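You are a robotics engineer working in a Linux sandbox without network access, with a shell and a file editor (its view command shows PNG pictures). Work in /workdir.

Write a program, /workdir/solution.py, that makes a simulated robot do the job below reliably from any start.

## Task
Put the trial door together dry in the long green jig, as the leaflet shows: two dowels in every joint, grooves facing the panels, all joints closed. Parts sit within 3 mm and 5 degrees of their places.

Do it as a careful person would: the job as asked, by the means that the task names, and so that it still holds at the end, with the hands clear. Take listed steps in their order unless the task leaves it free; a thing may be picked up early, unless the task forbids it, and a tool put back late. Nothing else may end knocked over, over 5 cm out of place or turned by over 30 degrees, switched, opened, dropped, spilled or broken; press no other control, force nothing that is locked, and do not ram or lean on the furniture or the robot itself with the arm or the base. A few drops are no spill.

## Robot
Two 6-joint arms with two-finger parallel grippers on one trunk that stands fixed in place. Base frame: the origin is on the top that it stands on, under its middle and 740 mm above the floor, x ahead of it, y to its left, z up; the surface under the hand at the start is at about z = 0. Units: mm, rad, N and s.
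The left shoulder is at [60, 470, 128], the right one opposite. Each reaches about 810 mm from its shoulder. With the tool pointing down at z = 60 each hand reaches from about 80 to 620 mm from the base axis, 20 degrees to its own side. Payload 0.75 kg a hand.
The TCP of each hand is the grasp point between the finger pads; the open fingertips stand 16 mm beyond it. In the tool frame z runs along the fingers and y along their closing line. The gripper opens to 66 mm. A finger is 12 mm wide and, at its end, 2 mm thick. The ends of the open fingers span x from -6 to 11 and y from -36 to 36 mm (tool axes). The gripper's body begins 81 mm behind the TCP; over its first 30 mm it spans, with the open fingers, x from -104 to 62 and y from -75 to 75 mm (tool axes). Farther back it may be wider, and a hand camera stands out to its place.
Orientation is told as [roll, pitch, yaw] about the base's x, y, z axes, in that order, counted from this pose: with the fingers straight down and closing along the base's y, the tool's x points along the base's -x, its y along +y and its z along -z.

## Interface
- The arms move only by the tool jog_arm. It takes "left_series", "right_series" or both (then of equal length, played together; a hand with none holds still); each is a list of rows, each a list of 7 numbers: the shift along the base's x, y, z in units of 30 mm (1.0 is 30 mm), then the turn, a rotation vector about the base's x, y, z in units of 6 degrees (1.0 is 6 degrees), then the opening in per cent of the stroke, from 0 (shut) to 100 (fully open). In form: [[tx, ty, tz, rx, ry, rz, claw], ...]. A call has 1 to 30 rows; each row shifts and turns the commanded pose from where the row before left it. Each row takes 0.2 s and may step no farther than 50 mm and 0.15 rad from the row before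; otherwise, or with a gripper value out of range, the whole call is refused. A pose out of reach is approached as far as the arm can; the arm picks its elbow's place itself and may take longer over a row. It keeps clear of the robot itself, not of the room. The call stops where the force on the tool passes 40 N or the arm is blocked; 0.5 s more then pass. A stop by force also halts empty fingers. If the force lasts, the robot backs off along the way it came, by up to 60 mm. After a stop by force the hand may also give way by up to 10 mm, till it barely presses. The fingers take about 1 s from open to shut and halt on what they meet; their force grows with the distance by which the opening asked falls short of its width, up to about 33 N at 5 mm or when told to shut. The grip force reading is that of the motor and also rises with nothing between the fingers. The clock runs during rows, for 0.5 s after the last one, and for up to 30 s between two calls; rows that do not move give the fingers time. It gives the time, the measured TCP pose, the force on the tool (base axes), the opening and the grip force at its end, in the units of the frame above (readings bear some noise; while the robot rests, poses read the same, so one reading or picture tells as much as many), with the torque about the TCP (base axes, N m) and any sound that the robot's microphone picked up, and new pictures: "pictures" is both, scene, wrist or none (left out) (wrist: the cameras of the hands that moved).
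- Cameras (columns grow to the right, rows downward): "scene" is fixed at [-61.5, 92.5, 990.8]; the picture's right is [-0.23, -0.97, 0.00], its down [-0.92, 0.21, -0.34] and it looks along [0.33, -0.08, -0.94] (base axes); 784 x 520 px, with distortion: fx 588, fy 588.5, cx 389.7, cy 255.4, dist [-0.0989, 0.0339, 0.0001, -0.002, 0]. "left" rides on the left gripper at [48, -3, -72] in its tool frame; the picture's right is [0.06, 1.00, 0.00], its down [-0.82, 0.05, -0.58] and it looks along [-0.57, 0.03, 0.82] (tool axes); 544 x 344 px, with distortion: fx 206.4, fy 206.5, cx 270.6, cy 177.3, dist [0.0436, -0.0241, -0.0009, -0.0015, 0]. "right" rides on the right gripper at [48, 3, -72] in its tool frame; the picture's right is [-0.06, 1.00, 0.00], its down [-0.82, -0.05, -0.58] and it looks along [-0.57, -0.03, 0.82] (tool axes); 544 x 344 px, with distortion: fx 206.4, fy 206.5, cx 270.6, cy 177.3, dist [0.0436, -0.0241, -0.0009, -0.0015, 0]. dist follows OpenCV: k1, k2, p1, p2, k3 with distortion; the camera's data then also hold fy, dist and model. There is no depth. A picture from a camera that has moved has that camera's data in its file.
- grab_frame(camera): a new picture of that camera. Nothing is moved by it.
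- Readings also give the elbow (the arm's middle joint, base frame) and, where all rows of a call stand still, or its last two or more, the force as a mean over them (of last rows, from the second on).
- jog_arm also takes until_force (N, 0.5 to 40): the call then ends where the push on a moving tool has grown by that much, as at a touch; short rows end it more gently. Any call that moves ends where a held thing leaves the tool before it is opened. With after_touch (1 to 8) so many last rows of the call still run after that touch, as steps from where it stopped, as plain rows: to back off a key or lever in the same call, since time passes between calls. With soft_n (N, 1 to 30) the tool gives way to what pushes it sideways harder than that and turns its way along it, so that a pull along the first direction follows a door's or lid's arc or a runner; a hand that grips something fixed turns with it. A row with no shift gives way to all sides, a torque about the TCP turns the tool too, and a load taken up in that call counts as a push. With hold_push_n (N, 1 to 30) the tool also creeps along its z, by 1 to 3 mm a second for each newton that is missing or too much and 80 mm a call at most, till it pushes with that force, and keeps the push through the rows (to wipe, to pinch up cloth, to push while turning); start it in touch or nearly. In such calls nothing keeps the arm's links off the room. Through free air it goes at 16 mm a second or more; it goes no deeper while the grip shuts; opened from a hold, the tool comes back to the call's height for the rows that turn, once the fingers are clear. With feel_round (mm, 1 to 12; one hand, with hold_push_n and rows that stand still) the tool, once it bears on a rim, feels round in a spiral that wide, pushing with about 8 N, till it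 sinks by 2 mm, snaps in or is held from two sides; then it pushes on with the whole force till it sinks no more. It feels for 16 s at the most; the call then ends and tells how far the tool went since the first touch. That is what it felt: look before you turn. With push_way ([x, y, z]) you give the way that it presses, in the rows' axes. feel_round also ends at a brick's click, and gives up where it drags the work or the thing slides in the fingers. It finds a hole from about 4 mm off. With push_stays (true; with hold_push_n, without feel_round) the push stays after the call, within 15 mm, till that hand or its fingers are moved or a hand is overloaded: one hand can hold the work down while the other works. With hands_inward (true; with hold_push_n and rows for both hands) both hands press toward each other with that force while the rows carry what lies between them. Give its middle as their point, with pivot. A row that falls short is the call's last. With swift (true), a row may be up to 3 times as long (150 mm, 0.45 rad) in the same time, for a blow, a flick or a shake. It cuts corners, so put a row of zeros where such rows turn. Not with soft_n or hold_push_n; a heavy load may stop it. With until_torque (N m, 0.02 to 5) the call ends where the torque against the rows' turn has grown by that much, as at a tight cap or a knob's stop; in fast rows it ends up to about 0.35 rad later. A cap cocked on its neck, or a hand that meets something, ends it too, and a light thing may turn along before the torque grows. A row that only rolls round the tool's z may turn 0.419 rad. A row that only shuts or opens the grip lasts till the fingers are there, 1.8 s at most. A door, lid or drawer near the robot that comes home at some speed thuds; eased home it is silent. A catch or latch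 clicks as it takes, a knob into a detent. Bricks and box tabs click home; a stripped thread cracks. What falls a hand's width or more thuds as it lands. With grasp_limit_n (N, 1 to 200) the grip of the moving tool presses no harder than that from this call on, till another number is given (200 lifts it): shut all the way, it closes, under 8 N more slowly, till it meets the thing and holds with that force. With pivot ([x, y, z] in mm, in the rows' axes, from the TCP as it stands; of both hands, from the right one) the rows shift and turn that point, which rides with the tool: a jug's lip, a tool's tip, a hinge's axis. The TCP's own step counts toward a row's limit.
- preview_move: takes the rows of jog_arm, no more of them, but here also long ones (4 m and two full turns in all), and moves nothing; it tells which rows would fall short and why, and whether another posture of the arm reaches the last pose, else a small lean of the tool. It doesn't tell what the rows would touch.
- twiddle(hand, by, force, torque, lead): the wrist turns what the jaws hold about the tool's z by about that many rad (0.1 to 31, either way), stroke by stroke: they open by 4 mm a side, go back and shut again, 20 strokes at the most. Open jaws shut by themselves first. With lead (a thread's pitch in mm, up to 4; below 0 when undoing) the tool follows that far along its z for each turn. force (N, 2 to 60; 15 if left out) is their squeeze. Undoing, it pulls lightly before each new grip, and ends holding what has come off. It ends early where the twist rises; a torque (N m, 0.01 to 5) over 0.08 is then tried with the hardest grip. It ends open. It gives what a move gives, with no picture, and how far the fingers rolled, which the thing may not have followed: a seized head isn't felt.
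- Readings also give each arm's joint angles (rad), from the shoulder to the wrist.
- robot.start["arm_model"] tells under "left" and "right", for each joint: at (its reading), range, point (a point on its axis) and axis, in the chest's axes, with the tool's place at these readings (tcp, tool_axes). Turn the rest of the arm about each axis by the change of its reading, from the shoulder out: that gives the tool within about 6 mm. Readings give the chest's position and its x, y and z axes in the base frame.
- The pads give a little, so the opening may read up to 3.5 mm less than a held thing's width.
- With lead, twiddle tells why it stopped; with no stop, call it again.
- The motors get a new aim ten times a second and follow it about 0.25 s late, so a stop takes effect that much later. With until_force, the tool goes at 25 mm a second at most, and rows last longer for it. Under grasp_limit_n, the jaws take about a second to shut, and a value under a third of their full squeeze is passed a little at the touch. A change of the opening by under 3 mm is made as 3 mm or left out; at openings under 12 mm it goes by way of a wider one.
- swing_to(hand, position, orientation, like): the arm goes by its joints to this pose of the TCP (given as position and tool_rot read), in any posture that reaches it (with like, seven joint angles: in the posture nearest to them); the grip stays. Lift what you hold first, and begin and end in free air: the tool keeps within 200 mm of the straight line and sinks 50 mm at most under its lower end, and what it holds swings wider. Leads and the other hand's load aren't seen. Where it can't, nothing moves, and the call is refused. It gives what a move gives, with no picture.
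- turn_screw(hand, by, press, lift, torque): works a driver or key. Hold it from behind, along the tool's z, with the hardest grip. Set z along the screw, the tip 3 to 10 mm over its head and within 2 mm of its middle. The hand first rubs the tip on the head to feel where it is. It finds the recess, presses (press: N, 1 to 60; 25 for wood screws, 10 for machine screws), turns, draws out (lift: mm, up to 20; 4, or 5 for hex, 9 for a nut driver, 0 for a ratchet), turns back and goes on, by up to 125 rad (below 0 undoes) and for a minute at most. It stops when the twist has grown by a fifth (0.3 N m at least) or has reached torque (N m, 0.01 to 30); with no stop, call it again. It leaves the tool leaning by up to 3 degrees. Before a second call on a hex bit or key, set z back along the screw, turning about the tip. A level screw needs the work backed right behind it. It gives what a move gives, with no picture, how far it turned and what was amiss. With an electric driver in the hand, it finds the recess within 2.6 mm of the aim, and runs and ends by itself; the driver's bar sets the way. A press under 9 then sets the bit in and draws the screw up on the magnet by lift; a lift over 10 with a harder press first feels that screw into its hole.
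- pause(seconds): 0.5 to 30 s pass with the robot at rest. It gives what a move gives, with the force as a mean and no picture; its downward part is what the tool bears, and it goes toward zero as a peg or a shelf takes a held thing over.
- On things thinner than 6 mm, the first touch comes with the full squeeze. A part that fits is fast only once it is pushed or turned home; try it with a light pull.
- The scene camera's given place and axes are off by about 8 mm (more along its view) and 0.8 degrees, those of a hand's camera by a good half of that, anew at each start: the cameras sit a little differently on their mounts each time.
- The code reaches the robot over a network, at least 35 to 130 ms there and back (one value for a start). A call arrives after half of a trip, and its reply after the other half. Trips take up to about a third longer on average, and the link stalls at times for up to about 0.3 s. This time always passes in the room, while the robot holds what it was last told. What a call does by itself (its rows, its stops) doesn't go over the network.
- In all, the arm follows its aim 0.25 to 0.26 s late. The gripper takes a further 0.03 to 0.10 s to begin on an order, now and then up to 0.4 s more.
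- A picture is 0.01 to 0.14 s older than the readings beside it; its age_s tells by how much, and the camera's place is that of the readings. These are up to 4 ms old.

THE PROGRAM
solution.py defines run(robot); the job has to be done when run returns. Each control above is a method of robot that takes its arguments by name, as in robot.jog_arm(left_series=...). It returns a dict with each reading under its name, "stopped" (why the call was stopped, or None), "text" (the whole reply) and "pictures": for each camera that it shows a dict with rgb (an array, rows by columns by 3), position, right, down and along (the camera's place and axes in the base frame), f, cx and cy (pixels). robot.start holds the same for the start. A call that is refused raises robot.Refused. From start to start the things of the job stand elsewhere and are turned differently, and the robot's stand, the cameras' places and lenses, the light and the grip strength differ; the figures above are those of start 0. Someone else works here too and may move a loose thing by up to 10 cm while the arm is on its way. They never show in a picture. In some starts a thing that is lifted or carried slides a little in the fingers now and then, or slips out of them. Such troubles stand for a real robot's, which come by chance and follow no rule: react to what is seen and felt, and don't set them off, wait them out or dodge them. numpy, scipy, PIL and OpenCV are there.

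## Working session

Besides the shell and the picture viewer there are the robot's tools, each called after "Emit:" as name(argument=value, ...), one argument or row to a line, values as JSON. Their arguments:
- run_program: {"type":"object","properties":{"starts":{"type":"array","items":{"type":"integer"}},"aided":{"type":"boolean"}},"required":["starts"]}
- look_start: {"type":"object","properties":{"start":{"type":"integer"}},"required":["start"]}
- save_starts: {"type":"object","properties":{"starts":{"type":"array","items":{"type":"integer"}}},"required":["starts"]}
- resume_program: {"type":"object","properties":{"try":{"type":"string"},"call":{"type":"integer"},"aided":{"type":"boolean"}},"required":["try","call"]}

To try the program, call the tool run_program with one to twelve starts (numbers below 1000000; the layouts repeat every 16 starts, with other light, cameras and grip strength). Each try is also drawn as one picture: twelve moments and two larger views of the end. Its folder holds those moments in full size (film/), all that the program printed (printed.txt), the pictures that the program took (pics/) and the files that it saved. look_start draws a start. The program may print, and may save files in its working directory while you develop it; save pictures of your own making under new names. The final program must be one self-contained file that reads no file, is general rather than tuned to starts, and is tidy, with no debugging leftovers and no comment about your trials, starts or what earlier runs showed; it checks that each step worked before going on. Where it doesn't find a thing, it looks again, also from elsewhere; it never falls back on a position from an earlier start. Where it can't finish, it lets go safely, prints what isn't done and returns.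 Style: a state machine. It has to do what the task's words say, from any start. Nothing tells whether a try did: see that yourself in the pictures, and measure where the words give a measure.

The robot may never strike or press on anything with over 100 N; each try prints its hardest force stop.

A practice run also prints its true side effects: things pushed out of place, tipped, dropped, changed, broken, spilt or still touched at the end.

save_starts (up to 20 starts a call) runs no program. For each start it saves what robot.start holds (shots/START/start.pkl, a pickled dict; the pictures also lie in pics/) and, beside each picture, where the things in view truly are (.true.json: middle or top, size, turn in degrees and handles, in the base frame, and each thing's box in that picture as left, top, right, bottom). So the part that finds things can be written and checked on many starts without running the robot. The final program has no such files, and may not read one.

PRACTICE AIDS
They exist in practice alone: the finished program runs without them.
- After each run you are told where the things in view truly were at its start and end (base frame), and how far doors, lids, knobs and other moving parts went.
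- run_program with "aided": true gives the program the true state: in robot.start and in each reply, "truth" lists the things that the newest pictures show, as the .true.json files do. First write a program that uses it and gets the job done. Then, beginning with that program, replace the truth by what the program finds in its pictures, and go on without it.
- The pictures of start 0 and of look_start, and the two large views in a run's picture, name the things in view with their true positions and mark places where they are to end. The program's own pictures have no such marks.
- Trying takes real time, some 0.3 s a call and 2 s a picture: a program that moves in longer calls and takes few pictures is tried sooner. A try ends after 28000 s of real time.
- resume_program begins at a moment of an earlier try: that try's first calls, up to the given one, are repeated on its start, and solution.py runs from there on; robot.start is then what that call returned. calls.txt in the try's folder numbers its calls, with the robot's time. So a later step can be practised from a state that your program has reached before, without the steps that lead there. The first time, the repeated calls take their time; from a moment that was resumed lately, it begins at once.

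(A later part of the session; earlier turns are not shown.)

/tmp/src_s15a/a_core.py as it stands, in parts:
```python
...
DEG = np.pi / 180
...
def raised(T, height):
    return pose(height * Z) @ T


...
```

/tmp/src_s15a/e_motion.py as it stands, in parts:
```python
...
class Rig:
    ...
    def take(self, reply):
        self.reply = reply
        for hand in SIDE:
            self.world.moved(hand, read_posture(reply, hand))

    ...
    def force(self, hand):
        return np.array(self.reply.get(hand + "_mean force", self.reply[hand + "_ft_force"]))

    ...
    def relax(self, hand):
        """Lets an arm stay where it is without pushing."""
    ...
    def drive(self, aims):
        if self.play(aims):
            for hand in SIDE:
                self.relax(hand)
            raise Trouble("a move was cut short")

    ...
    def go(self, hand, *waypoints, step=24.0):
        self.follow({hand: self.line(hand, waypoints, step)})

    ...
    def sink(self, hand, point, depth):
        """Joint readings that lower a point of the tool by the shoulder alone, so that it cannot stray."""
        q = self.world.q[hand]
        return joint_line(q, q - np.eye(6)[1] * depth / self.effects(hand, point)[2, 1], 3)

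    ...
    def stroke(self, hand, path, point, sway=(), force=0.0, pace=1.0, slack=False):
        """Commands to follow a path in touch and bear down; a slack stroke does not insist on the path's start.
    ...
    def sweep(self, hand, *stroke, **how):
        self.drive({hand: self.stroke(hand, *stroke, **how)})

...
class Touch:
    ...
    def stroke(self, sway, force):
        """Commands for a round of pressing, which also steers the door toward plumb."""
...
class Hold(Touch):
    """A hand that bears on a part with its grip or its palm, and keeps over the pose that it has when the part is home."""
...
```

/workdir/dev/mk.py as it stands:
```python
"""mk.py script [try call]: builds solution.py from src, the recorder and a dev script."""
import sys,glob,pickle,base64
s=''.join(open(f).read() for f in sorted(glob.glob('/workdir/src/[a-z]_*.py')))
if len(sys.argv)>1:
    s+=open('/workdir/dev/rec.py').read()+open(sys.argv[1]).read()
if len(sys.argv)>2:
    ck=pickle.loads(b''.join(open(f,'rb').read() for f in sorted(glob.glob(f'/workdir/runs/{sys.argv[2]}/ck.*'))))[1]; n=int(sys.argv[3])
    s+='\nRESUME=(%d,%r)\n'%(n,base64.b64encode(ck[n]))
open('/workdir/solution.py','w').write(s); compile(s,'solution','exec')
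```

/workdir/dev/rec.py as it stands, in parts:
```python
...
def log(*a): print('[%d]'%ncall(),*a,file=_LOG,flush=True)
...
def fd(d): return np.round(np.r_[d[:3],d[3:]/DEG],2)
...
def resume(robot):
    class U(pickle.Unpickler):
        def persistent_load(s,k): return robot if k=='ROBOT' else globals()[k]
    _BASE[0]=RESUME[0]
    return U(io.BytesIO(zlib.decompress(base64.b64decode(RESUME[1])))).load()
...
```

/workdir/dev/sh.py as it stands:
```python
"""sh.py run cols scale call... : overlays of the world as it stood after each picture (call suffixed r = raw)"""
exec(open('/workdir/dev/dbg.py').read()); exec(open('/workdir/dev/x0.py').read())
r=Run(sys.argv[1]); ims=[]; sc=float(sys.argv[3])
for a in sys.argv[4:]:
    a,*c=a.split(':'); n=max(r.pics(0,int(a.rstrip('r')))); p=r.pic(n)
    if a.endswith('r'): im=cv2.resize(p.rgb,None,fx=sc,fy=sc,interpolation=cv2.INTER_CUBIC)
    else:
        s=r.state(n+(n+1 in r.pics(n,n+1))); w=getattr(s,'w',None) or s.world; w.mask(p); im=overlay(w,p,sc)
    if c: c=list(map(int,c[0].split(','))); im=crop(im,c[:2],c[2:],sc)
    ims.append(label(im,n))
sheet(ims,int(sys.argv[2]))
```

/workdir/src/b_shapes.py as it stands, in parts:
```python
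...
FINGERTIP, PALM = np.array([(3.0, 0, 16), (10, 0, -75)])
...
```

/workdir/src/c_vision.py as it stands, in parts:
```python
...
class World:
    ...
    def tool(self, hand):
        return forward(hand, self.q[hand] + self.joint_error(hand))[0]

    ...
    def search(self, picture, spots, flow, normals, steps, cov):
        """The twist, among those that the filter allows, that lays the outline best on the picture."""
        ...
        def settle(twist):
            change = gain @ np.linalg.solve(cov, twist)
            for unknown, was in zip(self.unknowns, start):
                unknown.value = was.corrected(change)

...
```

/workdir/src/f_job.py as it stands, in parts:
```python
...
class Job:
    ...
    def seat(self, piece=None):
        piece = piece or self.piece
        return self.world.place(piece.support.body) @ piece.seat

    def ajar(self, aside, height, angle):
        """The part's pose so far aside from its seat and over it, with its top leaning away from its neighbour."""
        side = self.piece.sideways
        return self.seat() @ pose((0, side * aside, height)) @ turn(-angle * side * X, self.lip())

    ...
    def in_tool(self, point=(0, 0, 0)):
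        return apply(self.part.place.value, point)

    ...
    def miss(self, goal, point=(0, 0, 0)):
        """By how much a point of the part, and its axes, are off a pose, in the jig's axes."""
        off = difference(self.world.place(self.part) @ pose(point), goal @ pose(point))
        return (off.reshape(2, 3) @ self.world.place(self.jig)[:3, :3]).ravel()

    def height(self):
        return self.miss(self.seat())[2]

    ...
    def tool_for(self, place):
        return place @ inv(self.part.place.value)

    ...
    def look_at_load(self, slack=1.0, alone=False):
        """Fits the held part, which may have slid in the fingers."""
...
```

Emit:
run_program(
  starts=[48,49,50,51,52,53,54,55,56,57,59,60],
)

```text
start 48: the program ran to its end; ended at 937 s after 394 calls; force stops 1, the hardest at 40 N; side effects: none; picture: runs/048_start48/film.png
truly, at the start (base frame, mm): 
truly, at the end (base frame, mm): 
state None dowel under the right stile done 7

start 49: the program ran to its end; ended at 931 s after 400 calls; force stops 0; side effects: none; picture: runs/048_start49/film.png
truly, at the start (base frame, mm): 
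truly, at the end (base frame, mm): 
state None dowel under the right stile done 7

start 50: the program ran to its end; ended at 971 s after 406 calls; force stops 0; side effects: none; picture: runs/048_start50/film.png
truly, at the start (base frame, mm): 
truly, at the end (base frame, mm): 
state None dowel under the right stile done 7

start 51: the program ran to its end; ended at 957 s after 419 calls; force stops 0; side effects: none; picture: runs/048_start51/film.png
truly, at the start (base frame, mm): 
truly, at the end (base frame, mm): 
state None dowel under the right stile done 7

start 52: the program ran to its end; ended at 915 s after 388 calls; force stops 0; side effects: none; picture: runs/048_start52/film.png
truly, at the start (base frame, mm): 
truly, at the end (base frame, mm): 
state None dowel under the right stile done 7

start 53: the program ran to its end; ended at 961 s after 409 calls; force stops 0; side effects: none; picture: runs/048_start53/film.png
truly, at the start (base frame, mm): 
truly, at the end (base frame, mm): 
state None dowel under the right stile done 7

start 54: the program ran to its end; ended at 989 s after 406 calls; force stops 0; side effects: none; picture: runs/048_start54/film.png
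truly, at the start (base frame, mm): 
truly, at the end (base frame, mm): 
state None dowel under the right stile done 7

start 55: the program ran to its end; ended at 1059 s after 450 calls; force stops 0; side effects: none; picture: runs/048_start55/film.png
truly, at the start (base frame, mm): 
truly, at the end (base frame, mm): 
state None dowel under the right stile done 7

start 56: the program ran to its end; ended at 918 s after 380 calls; force stops 0; side effects: none; picture: runs/048_start56/film.png
truly, at the start (base frame, mm): 
truly, at the end (base frame, mm): 
state None dowel under the right stile done 7

start 57: the program ran to its end; ended at 920 s after 401 calls; force stops 0; side effects: none; picture: runs/048_start57/film.png
truly, at the start (base frame, mm): 
truly, at the end (base frame, mm): 
state None dowel under the right stile done 7

start 59: the program ran to its end; ended at 957 s after 415 calls; force stops 0; side effects: none; picture: runs/048_start59/film.png
truly, at the start (base frame, mm): 
truly, at the end (base frame, mm): 
state None dowel under the right stile done 7

start 60: the program ran to its end; ended at 966 s after 420 calls; force stops 0; side effects: none; picture: runs/048_start60/film.png
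truly, at the start (base frame, mm): 
truly, at the end (base frame, mm): 
state None dowel under the right stile done 7
```

```bash
cd /workdir; cat > dev/lean.py <<'E'
import sys,glob,re,numpy as np
np.set_printoptions(precision=2,suppress=True,linewidth=200)
R=[]
for d in sorted(glob.glob('runs/%s_*'%sys.argv[1])):
    D={}; k=0
    for l in open(d+'/log.txt'):
        v=[[float(x) for x in m.split()] for m in re.findall(r'\[([-\d. e]+)\]',l)[1:]]
        if 'RESULT' in l: last=k
        if 'CHECKPOINT choose' in l and 'None' not in l: k+=1
        e=D.setdefault(k,{})
        if 'TOPAT' in l: e['rel']=v[0][1]; e['relb']=v[1][1]
        if '] touch' in re.sub(' +',' ',l): e['touch']=v[0][1]; e['hand']=l.split()[2]; e['pr']=[]
        if ']   press' in l: e['pr'].append(v[1][1]); e['F']=l.split()[2]
        if 'left at' in l: e['left']=v[0][1]
        m=re.search(r'MEAS (\w) (\d) ([\d.]+)',l)
        if m: D[int(m[2])][m[1]]=v[0][1]; D[int(m[2])]['s'+m[1]]=float(m[3]); D[int(m[2])]['b'+m[1]]=v[1][1]; D[int(m[2])]['z'+m[1]]=v[0][2]
        m=re.search(r'PINCH (\d)',l)
        if m: D[int(m[1])]['p0']=v[0][1]; D[int(m[1])]['p1']=v[1][1]; D[int(m[1])]['pa']=v[2][0]
    for k in range(1,7):
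        e=D[k]; e['n']=d[-2:]+'.%d'%k; R.append(e)
if len(sys.argv)>2:
  for e in R: print(e['n'],e['hand'][0],e['F'],' '.join('%s %5.2f'%(c,e.get(c,np.nan)) for c in ('rel','touch','left','A','sA','p1','B','sB')),np.round(e['pr'],1))
g=lambda c:np.array([e.get(c,np.nan) for e in R])
for t in 'AB':
    a=g(t); ok=np.isfinite(a); print(t,ok.sum(),'sd',np.nanstd(a),'splay sd',np.nanstd(a[::2]-a[1::2]),np.sort(np.abs(a[::2]-a[1::2]))[-12:])
for t,cs in (('A',('rel','relb','touch','left')),('B',('A','p0','p1','pa'))):
    M=np.c_[np.array([g(c) for c in cs]).T,[e['hand']=='left' for e in R],np.ones(len(R))]; y=g(t); ok=np.isfinite(M).all(1)&np.isfinite(y)
    if ok.sum()<10: continue
    b=np.linalg.lstsq(M[ok],y[ok],rcond=None)[0]; print(t,cs,b,np.std(M[ok]@b-y[ok]))
E
python3 dev/lean.py 048 x; grep -h "NOVIEW\|TROUBLE\|STOP" runs/048_*/log.txt | cut -c1-160| head -20
```

```text
48.1 l 18 rel -0.29 touch -0.80 left -0.44 A  0.56 sA  0.61 p1  0.16 B  0.94 sB  0.50 [ 0.2  0.2 -0.3 -0.7]
48.2 l 21 rel -0.76 touch -1.27 left  0.08 A  1.20 sA  0.62 p1  0.17 B  0.11 sB  0.66 [ 0.5  0.  -0.2  0.  -0.   0.1]
48.3 r 28 rel  0.75 touch  0.09 left  0.76 A  1.09 sA  0.62 p1 -0.07 B  1.34 sB  0.46 [ 0.2 -0.1  0.2  0.1  0.8  0.8  0.7  1.5]
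48.4 l 18 rel -1.20 touch  0.00 left  0.10 A -0.03 sA  0.63 p1  0.17 B  0.20 sB  0.58 [-0.4  0.   0.3 -0.2]
48.5 r 18 rel  0.53 touch  0.09 left  0.42 A  0.18 sA  0.54 p1  0.48 B  0.25 sB  0.57 [-0.1 -0.5  0.5  0.4]
48.6 r 18 rel -0.00 touch  0.32 left  0.09 A  0.47 sA  0.53 p1 -0.12 B  0.41 sB  0.78 [-0.5 -0.6 -0.8 -0.   0.3]
49.1 l 24 rel -0.72 touch -0.65 left -0.52 A  0.61 sA  0.66 p1 -0.12 B  0.76 sB  0.56 [-0.5 -0.4 -0.6 -0.3 -0.5 -0.3]
49.2 l 18 rel -0.51 touch -0.78 left -1.15 A  0.28 sA  0.68 p1  0.39 B  0.41 sB  0.62 [-0.2  0.1 -0.8 -1.2]
49.3 l 18 rel -0.62 touch -0.25 left -0.25 A  0.42 sA  0.55 p1  0.68 B  0.52 sB  0.58 [-0.2 -0.2 -0.7 -1. ]
49.4 l 18 rel -0.66 touch  0.20 left -0.50 A  0.16 sA  0.67 p1  0.35 B  1.16 sB  0.55 [ 0.3 -0.1 -0.7 -0.4 -0. ]
49.5 r 18 rel  0.51 touch  0.32 left  0.38 A  0.22 sA  0.64 p1 -0.25 B  0.35 sB  0.58 [0.1 0.4 0.2 0.6]
49.6 r 18 rel  1.10 touch  0.24 left  0.31 A  0.68 sA  0.62 p1 -0.06 B  1.02 sB  0.56 [0.6 0.2 0.1 0.2]
50.1 l 21 rel -0.31 touch -0.69 left -0.67 A  0.11 sA  0.61 p1 -0.19 B  0.45 sB  0.41 [ 0.4 -0.3 -0.7 -1.2 -0.6 -0.7]
50.2 l 18 rel -0.04 touch  0.20 left -0.27 A -0.14 sA  0.58 p1  0.41 B  0.98 sB  0.53 [-0.  -0.   0.7 -0.  -0.1]
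50.3 l 18 rel  0.33 touch -0.30 left -0.50 A -0.02 sA  0.61 p1  0.38 B  0.18 sB  0.52 [ 0.1  0.2  0.3 -0.1]
50.4 r 18 rel  0.96 touch  0.65 left -0.25 A  0.99 sA  0.49 p1 -0.36 B  0.79 sB  0.51 [-0.3  0.   0.4  0.3]
50.5 r 21 rel -0.09 touch  0.49 left  0.49 A  0.30 sA  0.67 p1  0.06 B  0.29 sB  0.69 [-0.1 -0.1 -0.2  0.3  1.   1. ]
50.6 r 27 rel  1.50 touch  0.87 left -0.31 A  0.44 sA  0.68 p1  0.58 B  0.56 sB  0.70 [ 0.1 -0.1  0.1  0.1 -0.8 -1.2 -0.4]
51.1 l 18 rel  0.01 touch  0.53 left -0.16 A  0.27 sA  0.54 p1  0.42 B  0.75 sB  0.52 [ 0.3  1.3 -0.2 -0.5]
51.2 l 21 rel  0.57 touch  0.28 left -0.78 A  0.37 sA  0.52 p1  0.24 B -0.17 sB  0.60 [ 0.  -0.1 -0.3 -0.7 -0.8 -0.7 -0.9]
51.3 r 18 rel  1.05 touch -0.61 left  0.15 A  0.34 sA  0.67 p1 -0.22 B -0.01 sB  0.66 [ 0.2 -0.2 -0.1  0.1]
51.4 l 18 rel -0.70 touch -0.45 left -0.68 A -0.50 sA  0.69 p1  0.28 B -0.25 sB  0.76 [-0.   0.2 -1.  -1.2]
51.5 r 18 rel -0.28 touch  0.50 left  0.39 A  0.36 sA  0.76 p1 -0.25 B  0.32 sB  0.75 [ 0.2  0.1 -0.2 -0.1  0.4]
51.6 r 18 rel -0.17 touch  0.70 left  1.13 A  0.20 sA  0.77 p1  0.02 B -0.06 sB  0.79 [0.9 0.5 1.2 1.3]
52.1 l 18 rel -0.67 touch  0.62 left -0.27 A  0.47 sA  0.68 p1  0.19 B  0.27 sB  0.61 [ 0.6  1.  -0.1 -0.4]
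52.2 l 18 rel -0.81 touch -0.50 left -0.16 A  1.36 sA  0.48 p1  0.07 B -0.21 sB  0.52 [ 0.2  0.3  0.1 -0. ]
52.3 l 18 rel -0.50 touch  0.01 left -0.33 A -0.23 sA  0.77 p1  0.01 B -0.19 sB  0.60 [ 1.   0.7 -0.1 -0.5]
52.4 r 18 rel  0.68 touch  0.55 left  0.55 A  0.89 sA  0.66 p1  0.01 B  0.47 sB  0.62 [ 0.4 -0.  -0.   0.5]
52.5 r 18 rel  0.87 touch -0.11 left  0.01 A  0.22 sA  0.62 p1 -0.46 B  0.12 sB  0.50 [-0.6 -0.1 -0.8 -0.2]
52.6 r 21 rel  0.63 touch  0.09 left  0.08 A -0.36 sA  0.54 p1 -0.85 B  0.02 sB  0.54 [-0.1  0.2  0.6  0.2  0.2 -0.3]
53.1 l 18 rel  0.47 touch  0.09 left -0.90 A  1.33 sA  0.48 p1  0.38 B  0.52 sB  0.54 [-0.8 -0.7 -0.3 -0.9]
53.2 l 18 rel -0.41 touch -0.41 left -0.04 A  0.51 sA  0.60 p1  0.03 B  0.15 sB  0.70 [-0.1  0.  -0.2 -0.9 -0.5]
53.3 l 18 rel  0.35 touch -0.66 left -0.97 A  1.35 sA  0.46 p1 -0.08 B  1.33 sB  0.46 [ 0.3  0.4 -0.1 -1.1]
53.4 l 18 rel -0.93 touch -0.72 left  0.46 A  0.21 sA  0.66 p1 -0.08 B  0.31 sB  0.69 [-0.5 -0.2  0.4 -0.4 -0.3]
53.5 r 18 rel -0.18 touch  0.71 left  0.49 A  0.22 sA  0.70 p1  0.17 B  0.14 sB  0.74 [-0.3 -0.6  0.5  1.1  1.4]
53.6 r 18 rel  1.61 touch  0.48 left  0.35 A  1.28 sA  0.68 p1 -0.33 B  0.09 sB  0.69 [-0.7 -0.2  0.5  0.8]
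54.1 l 18 rel  0.04 touch -0.02 left -0.41 A  0.47 sA  0.60 p1  0.07 B -0.11 sB  0.62 [-0.  -0.4 -0.5 -0.2 -0.4]
54.2 l 21 rel -0.97 touch -0.33 left  0.36 A -0.25 sA  0.50 p1  0.31 B  0.13 sB  0.51 [0.3 0.5 0.2 0.3 0.3]
54.3 l 18 rel -1.06 touch -0.76 left  0.44 A  0.05 sA  0.59 p1 -0.24 B -0.13 sB  0.67 [ 0.5  0.4  0.5 -0.3]
54.4 l 18 rel -0.49 touch -0.20 left  0.12 A -0.18 sA  0.60 p1  0.44 B  0.21 sB  0.65 [ 0.4  0.1 -0.  -0.3]
54.5 r 18 rel  1.29 touch -0.12 left  0.87 A  1.42 sA  0.55 p1 -0.78 B  0.53 sB  0.54 [0.3 0.  0.1 0.1 0.  0.9 0.9]
54.6 r 18 rel  0.62 touch  0.32 left  0.47 A  1.32 sA  0.55 p1 -0.30 B  0.47 sB  0.60 [-0.  -0.6 -0.2 -0.2  0.6]
55.1 l 21 rel -0.35 touch -0.32 left -0.01 A  0.05 sA  0.58 p1 -0.25 B  0.16 sB  0.65 [ 0.3  0.   0.3 -0.1  0.4 -0.1 -0.2]
55.2 l 21 rel  0.16 touch -0.73 left -0.14 A  0.01 sA  0.71 p1  0.49 B  0.45 sB  0.62 [ 0.   0.4  0.3 -0.1 -0.2]
55.3 l 18 rel -0.84 touch -0.50 left  0.48 A  0.05 sA  0.61 p1  0.29 B  0.25 sB  0.62 [ 0.2 -0.4  0.4  0.1  0.4]
55.4 l 18 rel  0.64 touch  0.27 left -0.86 A  0.05 sA  0.59 p1 -0.14 B  0.18 sB  0.66 [-0.5 -0.2 -0.9 -1.2 -1.1]
55.5 r 18 rel  0.18 touch  0.03 left  0.49 A  0.99 sA  0.54 p1  0.14 B  0.24 sB  0.58 [-0.8 -0.2 -0.4  0.4]
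55.6 r 24 rel  0.15 touch -0.12 left  0.42 A  0.38 sA  0.59 p1  0.50 B  0.30 sB  0.53 [-0.4 -0.2 -0.4  0.2 -0.6  0.   0.6]
56.1 l 18 rel  0.20 touch  0.45 left -0.36 A  0.88 sA  0.51 p1 -0.00 B -0.13 sB  0.48 [ 0.1 -0.4 -0.3 -0.4]
56.2 l 21 rel -0.21 touch -0.46 left -1.13 A -0.16 sA  0.59 p1  0.36 B -0.22 sB  0.62 [-0.7 -1.  -0.6 -0.  -1.1 -1.1]
56.3 l 18 rel -0.56 touch -0.74 left  0.21 A -0.23 sA  0.51 p1 -0.11 B -0.40 sB  0.49 [-0.   0.2  0.5  0.4]
56.4 l 21 rel -0.08 touch  0.96 left -0.17 A  0.30 sA  0.61 p1 -0.05 B -0.03 sB  0.56 [-0.5 -1.1 -0.8 -0.4 -0.7 -0.8]
56.5 r 18 rel  0.40 touch -0.60 left  0.15 A -0.35 sA  0.59 p1 -0.83 B -0.02 sB  0.60 [0.5 0.2 0.5 0.1]
56.6 r 18 rel  0.47 touch -0.29 left  0.25 A  0.78 sA  0.67 p1 -0.31 B  0.48 sB  0.63 [0.2 0.6 0.8 0.3]
57.1 l 18 rel -0.50 touch -0.54 left  0.49 A  0.41 sA  0.54 p1  0.41 B  0.14 sB  0.55 [0.8 1.1 0.7 0.6]
57.2 l 18 rel  0.92 touch  0.20 left -0.88 A  0.29 sA  0.63 p1  0.05 B  0.33 sB  0.63 [-0.2 -0.7 -0.7 -0.7]
57.3 l 18 rel -0.38 touch -0.76 left -0.53 A  0.60 sA  0.52 p1  0.10 B  0.05 sB  0.63 [ 0.5  0.2 -0.1 -1.1]
57.4 r 18 rel  1.02 touch  0.13 left  0.71 A  1.01 sA  0.66 p1  0.15 B  1.24 sB  0.58 [0.1 0.5 1.1 1.6]
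57.5 r 18 rel  0.35 touch  0.20 left -0.16 A  0.51 sA  0.67 p1 -0.12 B  0.34 sB  0.63 [-0.2 -0.2 -0.1 -0.2 -0.2]
57.6 r 18 rel  0.17 touch  0.57 left  0.34 A  0.28 sA  0.62 p1  0.25 B  0.35 sB  0.67 [-0.4 -0.6  0.6  0.6  0.4]
59.1 l 18 rel  0.08 touch -0.41 left -0.53 A  0.57 sA  0.58 p1 -1.23 B  1.09 sB  0.59 [ 0.3  0.7 -0.2 -0.4]
59.2 l 18 rel -0.11 touch -0.71 left -0.43 A -0.34 sA  0.63 p1 -0.51 B -0.27 sB  0.69 [ 0.   0.2  0.4 -0.5 -0.5]
59.3 l 18 rel -0.66 touch -0.89 left -0.15 A -0.24 sA  0.52 p1 -0.66 B -0.27 sB  0.60 [0.2 0.4 0.4 0.6]
59.4 l 18 rel -0.34 touch  0.26 left -0.67 A -0.95 sA  0.51 p1  0.09 B -0.21 sB  0.64 [-1.4 -1.  -1.  -0.7]
59.5 r 18 rel  0.33 touch -0.27 left  0.62 A  0.66 sA  0.72 p1 -0.16 B  0.25 sB  0.56 [-0.6 -0.4  1.4  0.2  0.8]
59.6 r 18 rel  0.52 touch -0.40 left  0.45 A  0.55 sA  0.60 p1  0.40 B -0.48 sB  0.60 [-0.   0.6  0.1  0.3]
60.1 l 18 rel  0.40 touch -0.35 left -0.20 A  0.94 sA  0.42 p1  0.52 B  0.32 sB  0.51 [ 0.   0.3  0.  -0.4]
60.2 l 21 rel -0.41 touch -0.54 left -0.54 A -0.12 sA  0.52 p1  0.08 B -1.09 sB  0.51 [ 0.7  0.6  0.2  0.7 -0.2 -0.4]
60.3 l 18 rel -0.34 touch  0.05 left -0.20 A  0.17 sA  0.48 p1 -0.41 B -0.53 sB  0.56 [ 0.6  1.2  0.1  0.1 -0.7]
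60.4 l 18 rel -0.69 touch -0.53 left -0.40 A -0.12 sA  0.44 p1  0.15 B -0.02 sB  0.60 [-0.4  0.   0.3  0. ]
60.5 r 18 rel -0.05 touch  0.74 left  1.44 A  0.25 sA  0.62 p1  0.24 B -0.14 sB  0.65 [0.4 1.2 1.1 1.2]
60.6 r 18 rel  0.86 touch  0.43 left  0.81 A  0.83 sA  0.74 p1  0.15 B  0.71 sB  0.66 [-0.4  0.2  0.1  0.5  0.8]
A 72 sd 0.498153050970641 splay sd 0.6639938898833853 [0.82 0.84 0.89 0.91 1.01 1.04 1.06 1.06 1.12 1.12 1.13 1.14]
B 72 sd 0.448487663613594 splay sd 0.6245064100334276 [0.64 0.66 0.67 0.73 0.83 0.85 0.92 1.02 1.14 1.19 1.36 1.41]
A ('rel', 'relb', 'touch', 'left') [ 0.12  0.41 -0.11  0.3   0.16  0.23] 0.4290936923715637
B ('A', 'p0', 'p1', 'pa') [ 0.37  0.    0.12 -0.29 -0.09  0.18] 0.38482010768837605
[182] STOP stopped in row 21 (right hand): the force on the tool passed its limit at 40 N (the readings are from after the stop); the commanded pose is now the 
```

```bash
cd /workdir && cat dev/spot.py; python3 dev/sh.py 047_start59 2 7 565r:285,50,50,40 568r:272,50,50,40 570r:272,50,50,40 574r:290,50,50,40
```

```text
"""spot.py run from to y z half scale [cols]: every picture's crop round a point on the bottom rail"""
exec(open('/workdir/dev/dbg.py').read())
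r=Run(sys.argv[1]); a,b,y,z,half,sc=map(int,sys.argv[2:8]); ims=[]; last={}
for n in r.pics(a,b):
    j=r.state(n+(n+1 in r.pics(n,n+1))); w=j.world; p=r.pic(n,w); cam=w.camera(p)[0]
    P=apply(inv(cam)@w.place(j.done[0].body),np.array([0.,y,z])); c=p.pixels(P)
    if P[2]<20 or norm(P)>330 or not p.shows(c) or (p.hand in last and span(last[p.hand],cam)<15): continue
    last[p.hand]=cam
    im=crop(cv2.resize(p.rgb,None,fx=sc,fy=sc,interpolation=cv2.INTER_CUBIC),c,(half,half),sc); io_=crop(overlay(w,p,sc),c,(half,half),sc)
    if cam[2,1]>0: im=im[::-1,::-1]; io_=io_[::-1,::-1]
    ims.append(label(np.vstack([im,io_]),'%d %s'%(n,np.round(apply(inv(w.place(j.done[0].body)),cam[:3,3])-(0,y,z)))))
sheet(ims,int(sys.argv[8]) if len(sys.argv)>8 else 5)
```

View /workdir/pics/a.png

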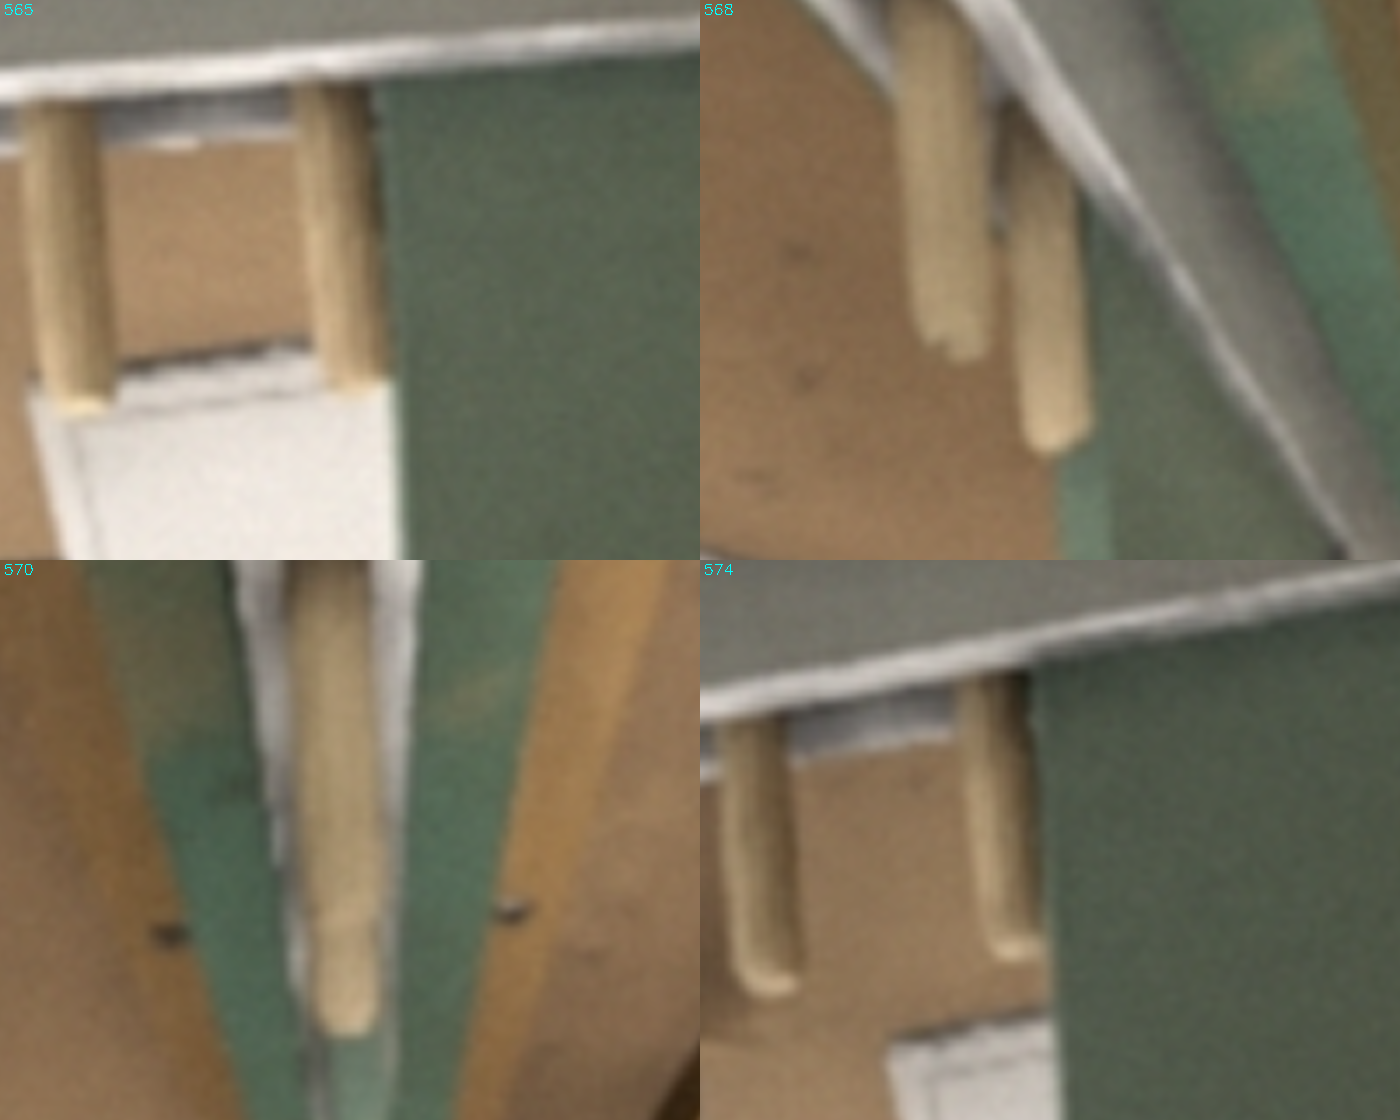

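```bash
cd /workdir && cat dev/z.py | head -30; cat dev/seen.py; timeout 200 python3 dev/seen.py 046_start59 626 665 | cut -c1-220
```

```text
"""z.py cols scale half run:call[o][@z] ...: crops round the present seat (o = overlay)"""
exec(open('/workdir/dev/dbg.py').read())
ims=[]; sc=float(sys.argv[2]); half=int(sys.argv[3]); R={}
for a in sys.argv[4:]:
    if ':' in a: name,a=a.split(':')
    a,*z=a.split('@'); r=R.setdefault(name,None) or Run(name); R[name]=r
    n=max(r.pics(0,int(a.rstrip('o')))); j=r.state(n+(n+1 in r.pics(n,n+1))); w=j.world; p=r.pic(n,w)
    im=overlay(w,p,sc) if a.endswith('o') else cv2.resize(p.rgb,None,fx=sc,fy=sc,interpolation=cv2.INTER_CUBIC)
    cam=w.camera(p)[0]; pt=np.array([0,0,float(z[0]) if z else 25.])+j.lip()
    c=p.pixels(apply(inv(cam)@j.seat(),pt)); im=crop(im,c,(half,half),sc)
    if cam[2,1]>0: im=im[::-1,::-1]
    ims.append(label(im,name[-2:]+':'+str(n)))
sheet(ims,int(sys.argv[1]))
"""seen.py run from to: the held part's pose against its seat after each look, with the pinch point's and the grip's roll"""
exec(open('/workdir/dev/dbg.py').read())
r=Run(sys.argv[1]); P=set(r.pics()); a,b=map(int,sys.argv[2:4])
for n in sorted(r.ck):
    if not a<=n<=b or n not in P: continue
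    j=r.state(n); w=j.world
    if not j.holding(): continue
    g=difference(j.piece.grip@j.part.place.value,np.eye(4))
    nb=' '.join('%s%s'%(p.name[:7],np.r_[(w.place(p.body)-j.seat(p))[:3,3],apply(w.place(p.body)-j.seat(p),180*Z)[:2]].round(1)) for p in j.done if p.body in j.neighbours() and p.shape not in (DOWEL,LOWER_RAIL))
    print(n,j.state[:5],fd(j.miss(j.seat())),'pinch',j.miss(j.seat(),j.pinch())[:2].round(1),'slip %.1f'%(g[3]/DEG),nb)
632 lift [-0.51  0.96 19.88  0.02  0.02 -0.07] pinch [-0.4  0.9] slip 2.7 right p[ 0.7  0.4  0.6 -0.3  2.1]
636 poise [ 0.72  0.34 24.28 -0.14 -0.33 -0.04] pinch [-0.3  0.7] slip 2.3 right p[ 0.4 -1.7  0.7 -0.4  0.7]
642 poise [-0.1  -0.47 24.23  0.56 -0.31 -0.55] pinch [-0.9 -2.1] slip 1.9 right p[ 0.4 -1.5  0.7 -0.5  0.9]
652 poise [-0.52 -0.19 23.83  0.43  0.02 -0.46] pinch [-0.4 -1.5] slip 1.8 right p[ 0.6 -0.9  0.7 -0.3  1.1]
656 lower [ 0.24  1.13 23.21  0.79 -0.37 -0.36] pinch [-0.8 -1.2] slip 1.8 right p[ 0.7 -0.3  0.7 -0.2  1.4]
663 lift [-0.35  0.96 19.59  0.06  0.   -0.08] pinch [-0.3  0.8] slip 2.1 right p[ 0.9  0.2  0.7 -0.   1.6]
```

```bash
cd /workdir && python3 dev/z.py 3 6 36 046_start59:630 661 689 726 748 817
```

```text
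(no output)
```

View /workdir/pics/a.png

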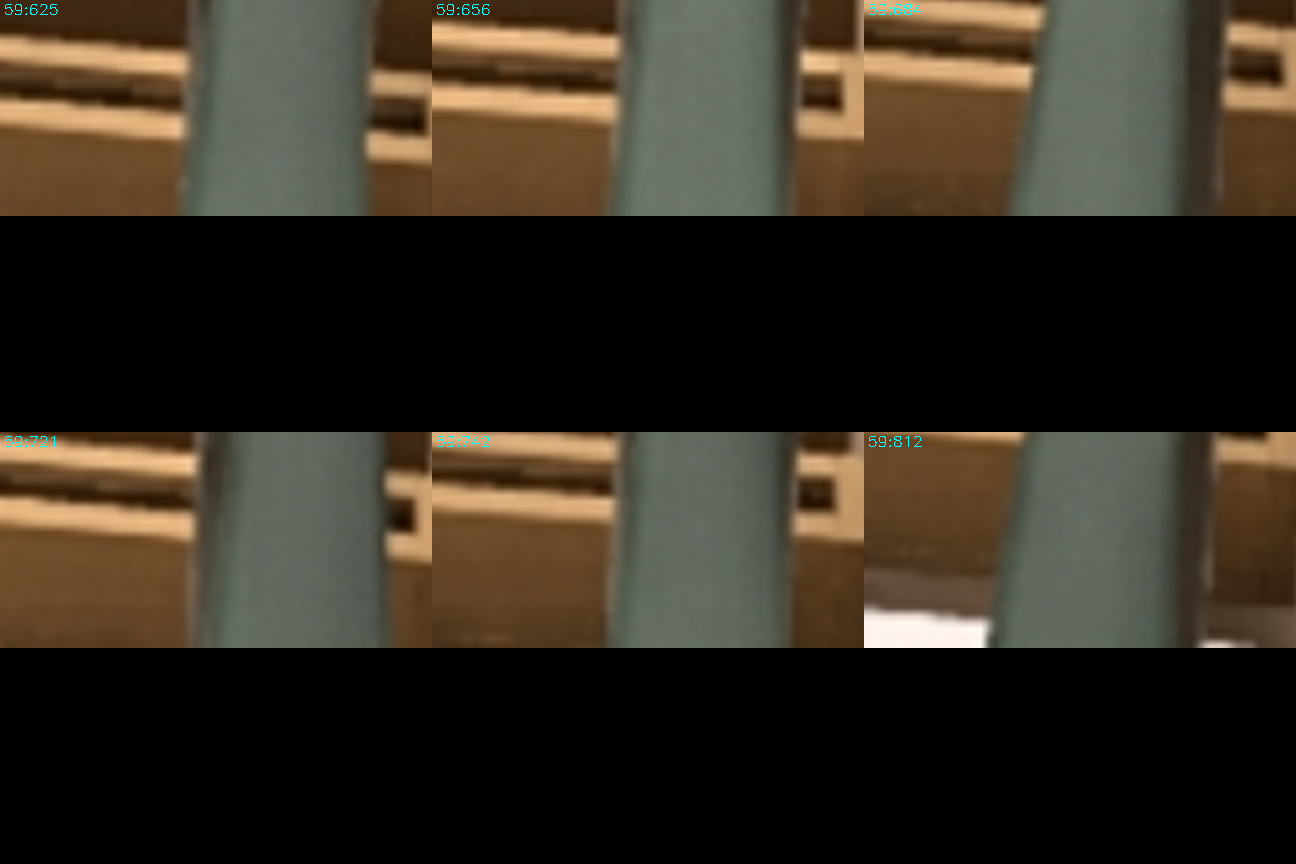

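```bash
cd /workdir && python3 dev/z.py 3 6 40 046_start59:631 662 690 727 749 655
```

```text
(no output)
```

View /workdir/pics/a.png

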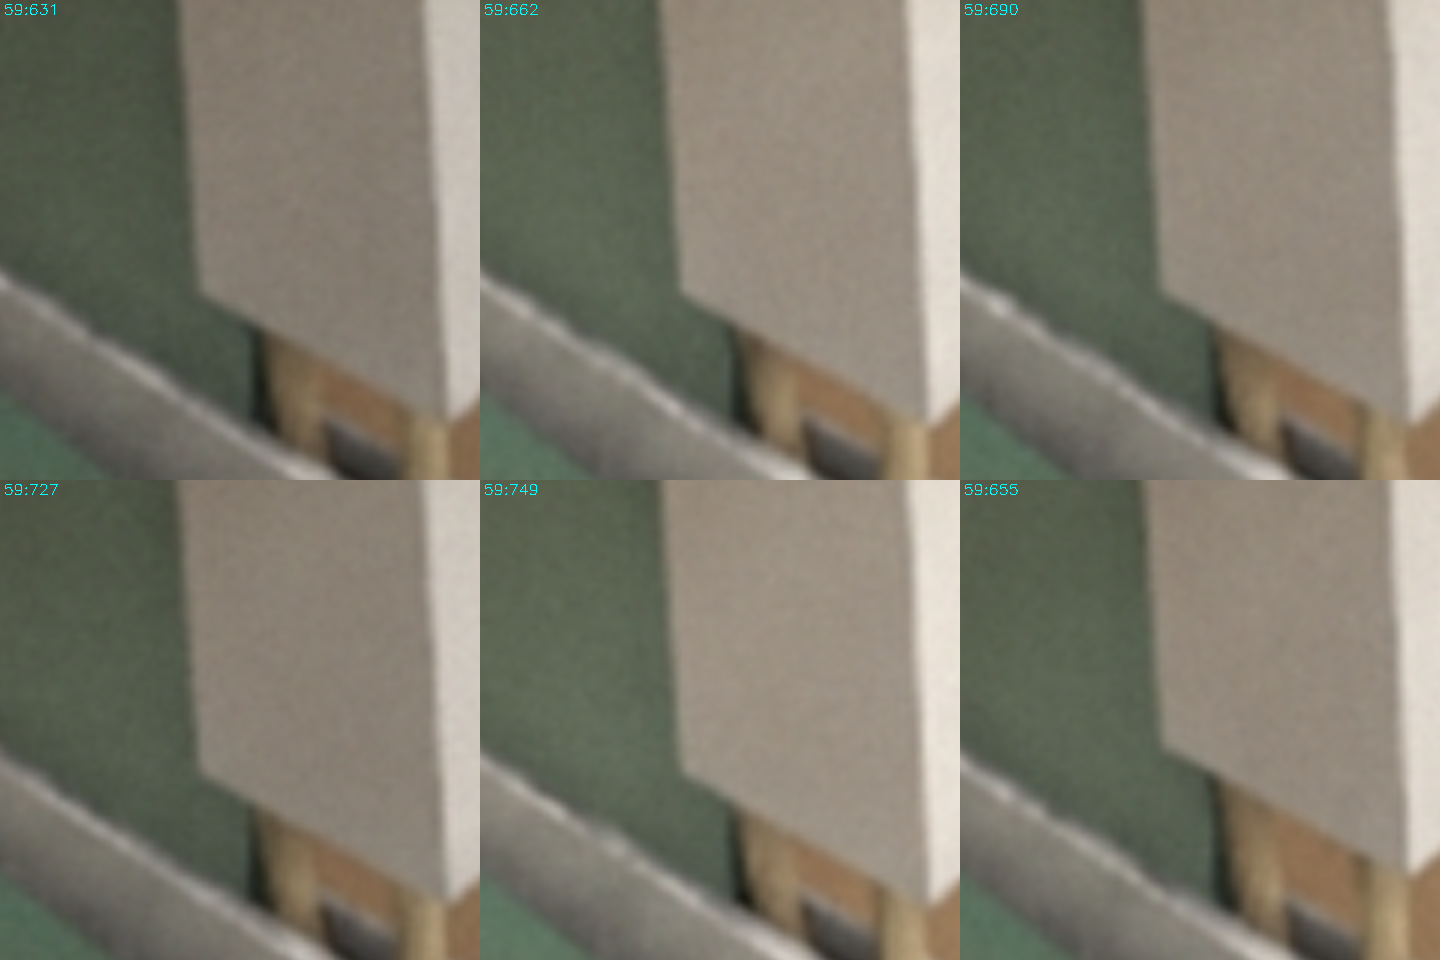

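```bash
cd /workdir && dev/lq 045_start59 233 302 | grep -v "nudge\|look" | cut -c1-150; grep -B12 -A6 STOP runs/048_start48/log.txt | cut -c1-150
```

```text
[233] wider 6.0 -5 0.77
[233] held 55 [ 0.03 1.97 -1.14 2.42 -0.04 -0. ]
[239] held [ 0.07 1.89 -1.34 2.2 -0.01 -0. ]
[242] align [-0.15 -0.06 0.98 -0.79 0.79 -0.06]
[243] lower [ 0.41 -0.09 12.36 -0.74 0.68 -0.1 ] [-2.91 -5.14 1.96]
[244] lower () [ 0.53 -0.11 12.28 -0.73 0.68 -0.09] [-2.22 -2.85 8.94]
[252] touch right 3.0 0.0 [-0.39 1.24 2.42]
[253] press 10 [0.8 1.1] r [ 0.38 -0.11 13.22] [-3. -6. 12.]
[254] press 14 [0.8 1.1] r [-1.03 0.04 9.59] [-2. -4. 14.]
[255] press 18 [0.8 1.1] r [-0.98 -0.25 3.3 ] [-1. -0. 16.]
[256] press 18 [0.8 1.1] r [0.1 1.08 1.98] [-1. -2. 22.]
[257] press 18 [0.8 1.1] r [0.05 0.88 1.66] [-1. -1. 20.]
[259] left at [-0.38 1.1 1.89] 0.0
[261] RESULT dowel under the right stile [0. 0. 0. 0. 0. 0.] 1 0.1
[270] ## hoist dowel under the right stile t=681
[273] held 55 [ 0. -1.88 -1.95 -0.98 -0. 0. ]
[279] held [ 0.07 -1.41 -2.41 -0.64 -0.05 0. ]
[283] align [-0.55 0.08 0.79 -0.73 0.82 -0.22]
[287] align [ 0.11 -0.33 0.91 -0.81 0.63 0.02]
[288] lower [ 0.84 0.53 12.79 -0.5 0.52 -0.09] [-1.08 -0.51 3.87]
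[289] lower () [ 0.49 0.58 12.15 -0.42 0.61 -0.1 ] [-3.42 -4.09 7.72]
[299] touch right 3.0 0.0 [ 0.13 -0.71 1.9 ]
[300] press 10 [0.8 1.1] r [-0.86 0.53 10.37] [-3. -4. 7.]
[301] press 14 [0.8 1.1] r [-0.59 -0.05 4.3 ] [ 0. -0. 12.]
[302] press 14 [0.8 1.1] r [-0.73 -0.05 1.44] [-2. -4. 14.]
[164] CHECKPOINT push dowel under the muntin t=406
[166] CHECKPOINT release dowel under the muntin t=409
[166]   TOPAT [ 0.02  0.75 11.47] [-0.17  0.7  11.47]
[168] CHECKPOINT press dowel under the muntin t=412
[174]   touch right 3.0 0.0 [0.81 0.09 2.68]
[175]   press 10 [0.8 1.1] r [ 1.49  0.22 12.18] [ 0. -2. 13.]
[176]   press 14 [0.8 1.1] r [ 1.25 -0.12 10.72] [ 0. -2. 16.]
[177]   press 18 [0.8 1.1] r [-0.08  0.17  4.19] [ 1.  0. 18.]
[178]   press 18 [0.8 1.1] r [-0.63  0.09  3.6 ] [-0. -2. 22.]
[179]   press 21 [0.8 1.1] r [-0.43  0.83  3.22] [-1. -2. 23.]
[180]   press 24 [0.8 1.1] r [-0.29  0.76  3.25] [-0. -1. 27.]
[181]   press 27 [0.8 1.1] r [-0.5   0.74  3.27] [ -5. -10.  27.]
[182] STOP stopped in row 21 (right hand): the force on the tool passed its limit at 40 N (the readings are from after the stop); the commanded pose i
[184]   press 28 [0.8 1.1] r [0.49 1.48 3.16] [0. 1. 1.]
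[186]   left at [0.29 0.76 3.11] 0.0
[188] CHECKPOINT check dowel under the muntin t=479
[188]   RESULT dowel under the muntin [0. 0. 0. 0. 0. 0.] 0.73 0.1
[188] CHECKPOINT choose dowel under the muntin t=479
[188]   grip left 11 0 0 9.0 56
```

```bash
cd /workdir && cat > dev/go5.py <<'E'
@recorded
def run(robot):
    job=resume(robot)
    if 'time_s' in robot.start: job.rig.take(robot.start)
    rig,w,hand=job.rig,job.world,job.hand
    def seen(tag):
        log(tag,'blind',fd(job.miss(job.seat())),rig.force(hand)); rig.relax(hand); job.look_at_load(3); log(tag,'SEEN',fd(job.miss(job.seat())))
    for ang in (5,8):
        A=ang*DEG
        job.settle(lambda:job.ajar(0.7,24+31*A,A),0*Z,(0.5,0.6))
        rig.sweep(hand,rig.sink(hand,job.in_tool(),6),job.in_tool())
        seen('down')
        for k in range(2):
            hold=Hold(rig,hand,FINGERTIP,job.tool_for(job.ajar(0.7,0,A)))
            rig.drive({hand:hold.stroke((1,1.5),2)}); seen('light')
        for aside in (-3,-5):
            hold=Hold(rig,hand,FINGERTIP,job.tool_for(job.ajar(aside,0,A-aside/170)))
            rig.drive({hand:hold.stroke((0.5,1.5),7)}); seen('hard')
        for a in (A/2,0):
            hold=Hold(rig,hand,FINGERTIP,job.tool_for(job.ajar(-2,0,a+2/170)))
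            rig.drive({hand:hold.stroke((0.5,1.5),8)}); seen('up')
        if job.height()<17.5: break
        rig.go(hand,raised(w.tool(hand),7),step=3)
E
python3 dev/mk.py dev/go5.py 045_start59 561
```

```text
(no output)
```

Emit:
resume_program(
  try="045_start59",
  call=561,
)

```text
start 59: the program ran to its end; ended at 1513 s after 93 calls; force stops 0; side effects: door rail is still touched; picture: runs/049_start59/film.png
truly, at the start (base frame, mm): 
truly, at the end (base frame, mm):
```

```bash
cd /workdir && grep "SEEN\|blind\|align\|Error\|real" runs/049_start59/log.txt | cut -c1-150
```

```text
[566]   align [ 1.07 -0.35 -2.1  -0.83 -0.38 -0.33]
[575]   align [ 0.57  0.   -2.27 -0.61 -0.15  0.22]
[578]   align [ 0.34 -0.13 -1.75 -0.49 -0.17 -0.18]
[579] down blind [-0.08 -1.51 21.4   4.44 -0.13 -0.42] [ 1.22 -1.67  4.45]
[582] down SEEN [ 0.41 -0.94 21.38  4.54 -0.15 -0.37]
[583] light blind [ 0.28 -0.03 18.69  5.32  0.01 -0.16] [ 0.63 -0.1   2.87]
[586] light SEEN [ 0.44 -0.29 19.05  5.07  0.06 -0.11]
[587] light blind [ 0.49  0.9  18.39  5.33 -0.12 -0.15] [-2.33  3.57  0.57]
[590] light SEEN [ 0.61  0.55 19.23  5.12 -0.13 -0.09]
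[591] hard blind [-0.07  1.77 18.16  5.74  0.03 -0.12] [ 3.22 -5.79 11.88]
[594] hard SEEN [ 0.48  0.82 19.11  5.29 -0.13 -0.1 ]
[595] hard blind [-0.37  4.43 17.98  6.58  0.04 -0.17] [-3.77  3.5   5.09]
[598] hard SEEN [ 0.16  1.   19.14  5.23 -0.12 -0.25]
[599] up blind [-0.74  2.19 18.25  3.15 -0.03 -0.29] [ 1.01 -2.74  9.85]
[602] up SEEN [ 0.    1.04 19.62  2.55 -0.12 -0.31]
[603] up blind [-0.31  1.3  18.9   0.55  0.08 -0.06] [ 4.15 -6.07 14.43]
[606] up SEEN [ 0.    1.36 19.75  0.51  0.07 -0.04]
[616]   align [ 0.72 -1.88 -1.05 -1.04 -0.26  0.74]
[625]   align [ 0.33  0.65 -1.37 -0.52 -0.3   0.44]
[626] down blind [-0.07 -0.54 20.25  7.65 -0.04  0.39] [-2.52  4.81  0.27]
[629] down SEEN [ 0.65  0.08 19.96  7.78  0.04  0.41]
[630] light blind [-0.48 -0.31 17.23  8.23  0.27  0.05] [ 6.2  -9.03 12.75]
[633] light SEEN [-0.19  0.37 25.12  8.05 -0.13  0.1 ]
[634] light blind [-0.16  1.78 18.12  8.74  0.38 -0.15] [ 5.92 -9.05 10.3 ]
[637] light SEEN [ 0.65  1.01 23.82  7.72  0.08 -0.02]
[638] hard blind [ 0.46  3.84 18.63  9.2  -0.1  -0.11] [-0.05 -1.13  8.09]
[641] hard SEEN [-0.06  0.71 18.04  7.62  0.07 -0.14]
[642] hard blind [-1.48  8.55 18.02  9.11 -0.53 -0.22] [-0.2  -0.22 10.6 ]
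[645] hard SEEN [-1.86  0.35 19.55  6.27 -0.6  -0.48]
[646] up blind [-0.56  1.99 17.02  4.85  0.07 -0.19] [ 2.29 -5.05  9.8 ]
[649] up SEEN [ 0.43  1.73 17.96  5.14  0.02 -0.06]
[650] up blind [-0.93 -0.3  18.    0.28 -0.02 -0.16] [-0.8   0.1  10.65]
[653] up SEEN [ 0.11  1.44 19.2   0.93 -0.11 -0.1 ]
[654] real 371.06862616539
```

```bash
cd /workdir && sed -i 's/+j.lip()/+0*j.lip()/' dev/z.py && python3 dev/z.py 3 7 34 049_start59:577@14 597@14 605@14 632@14 640@14 648@14
```

```text
(no output)
```

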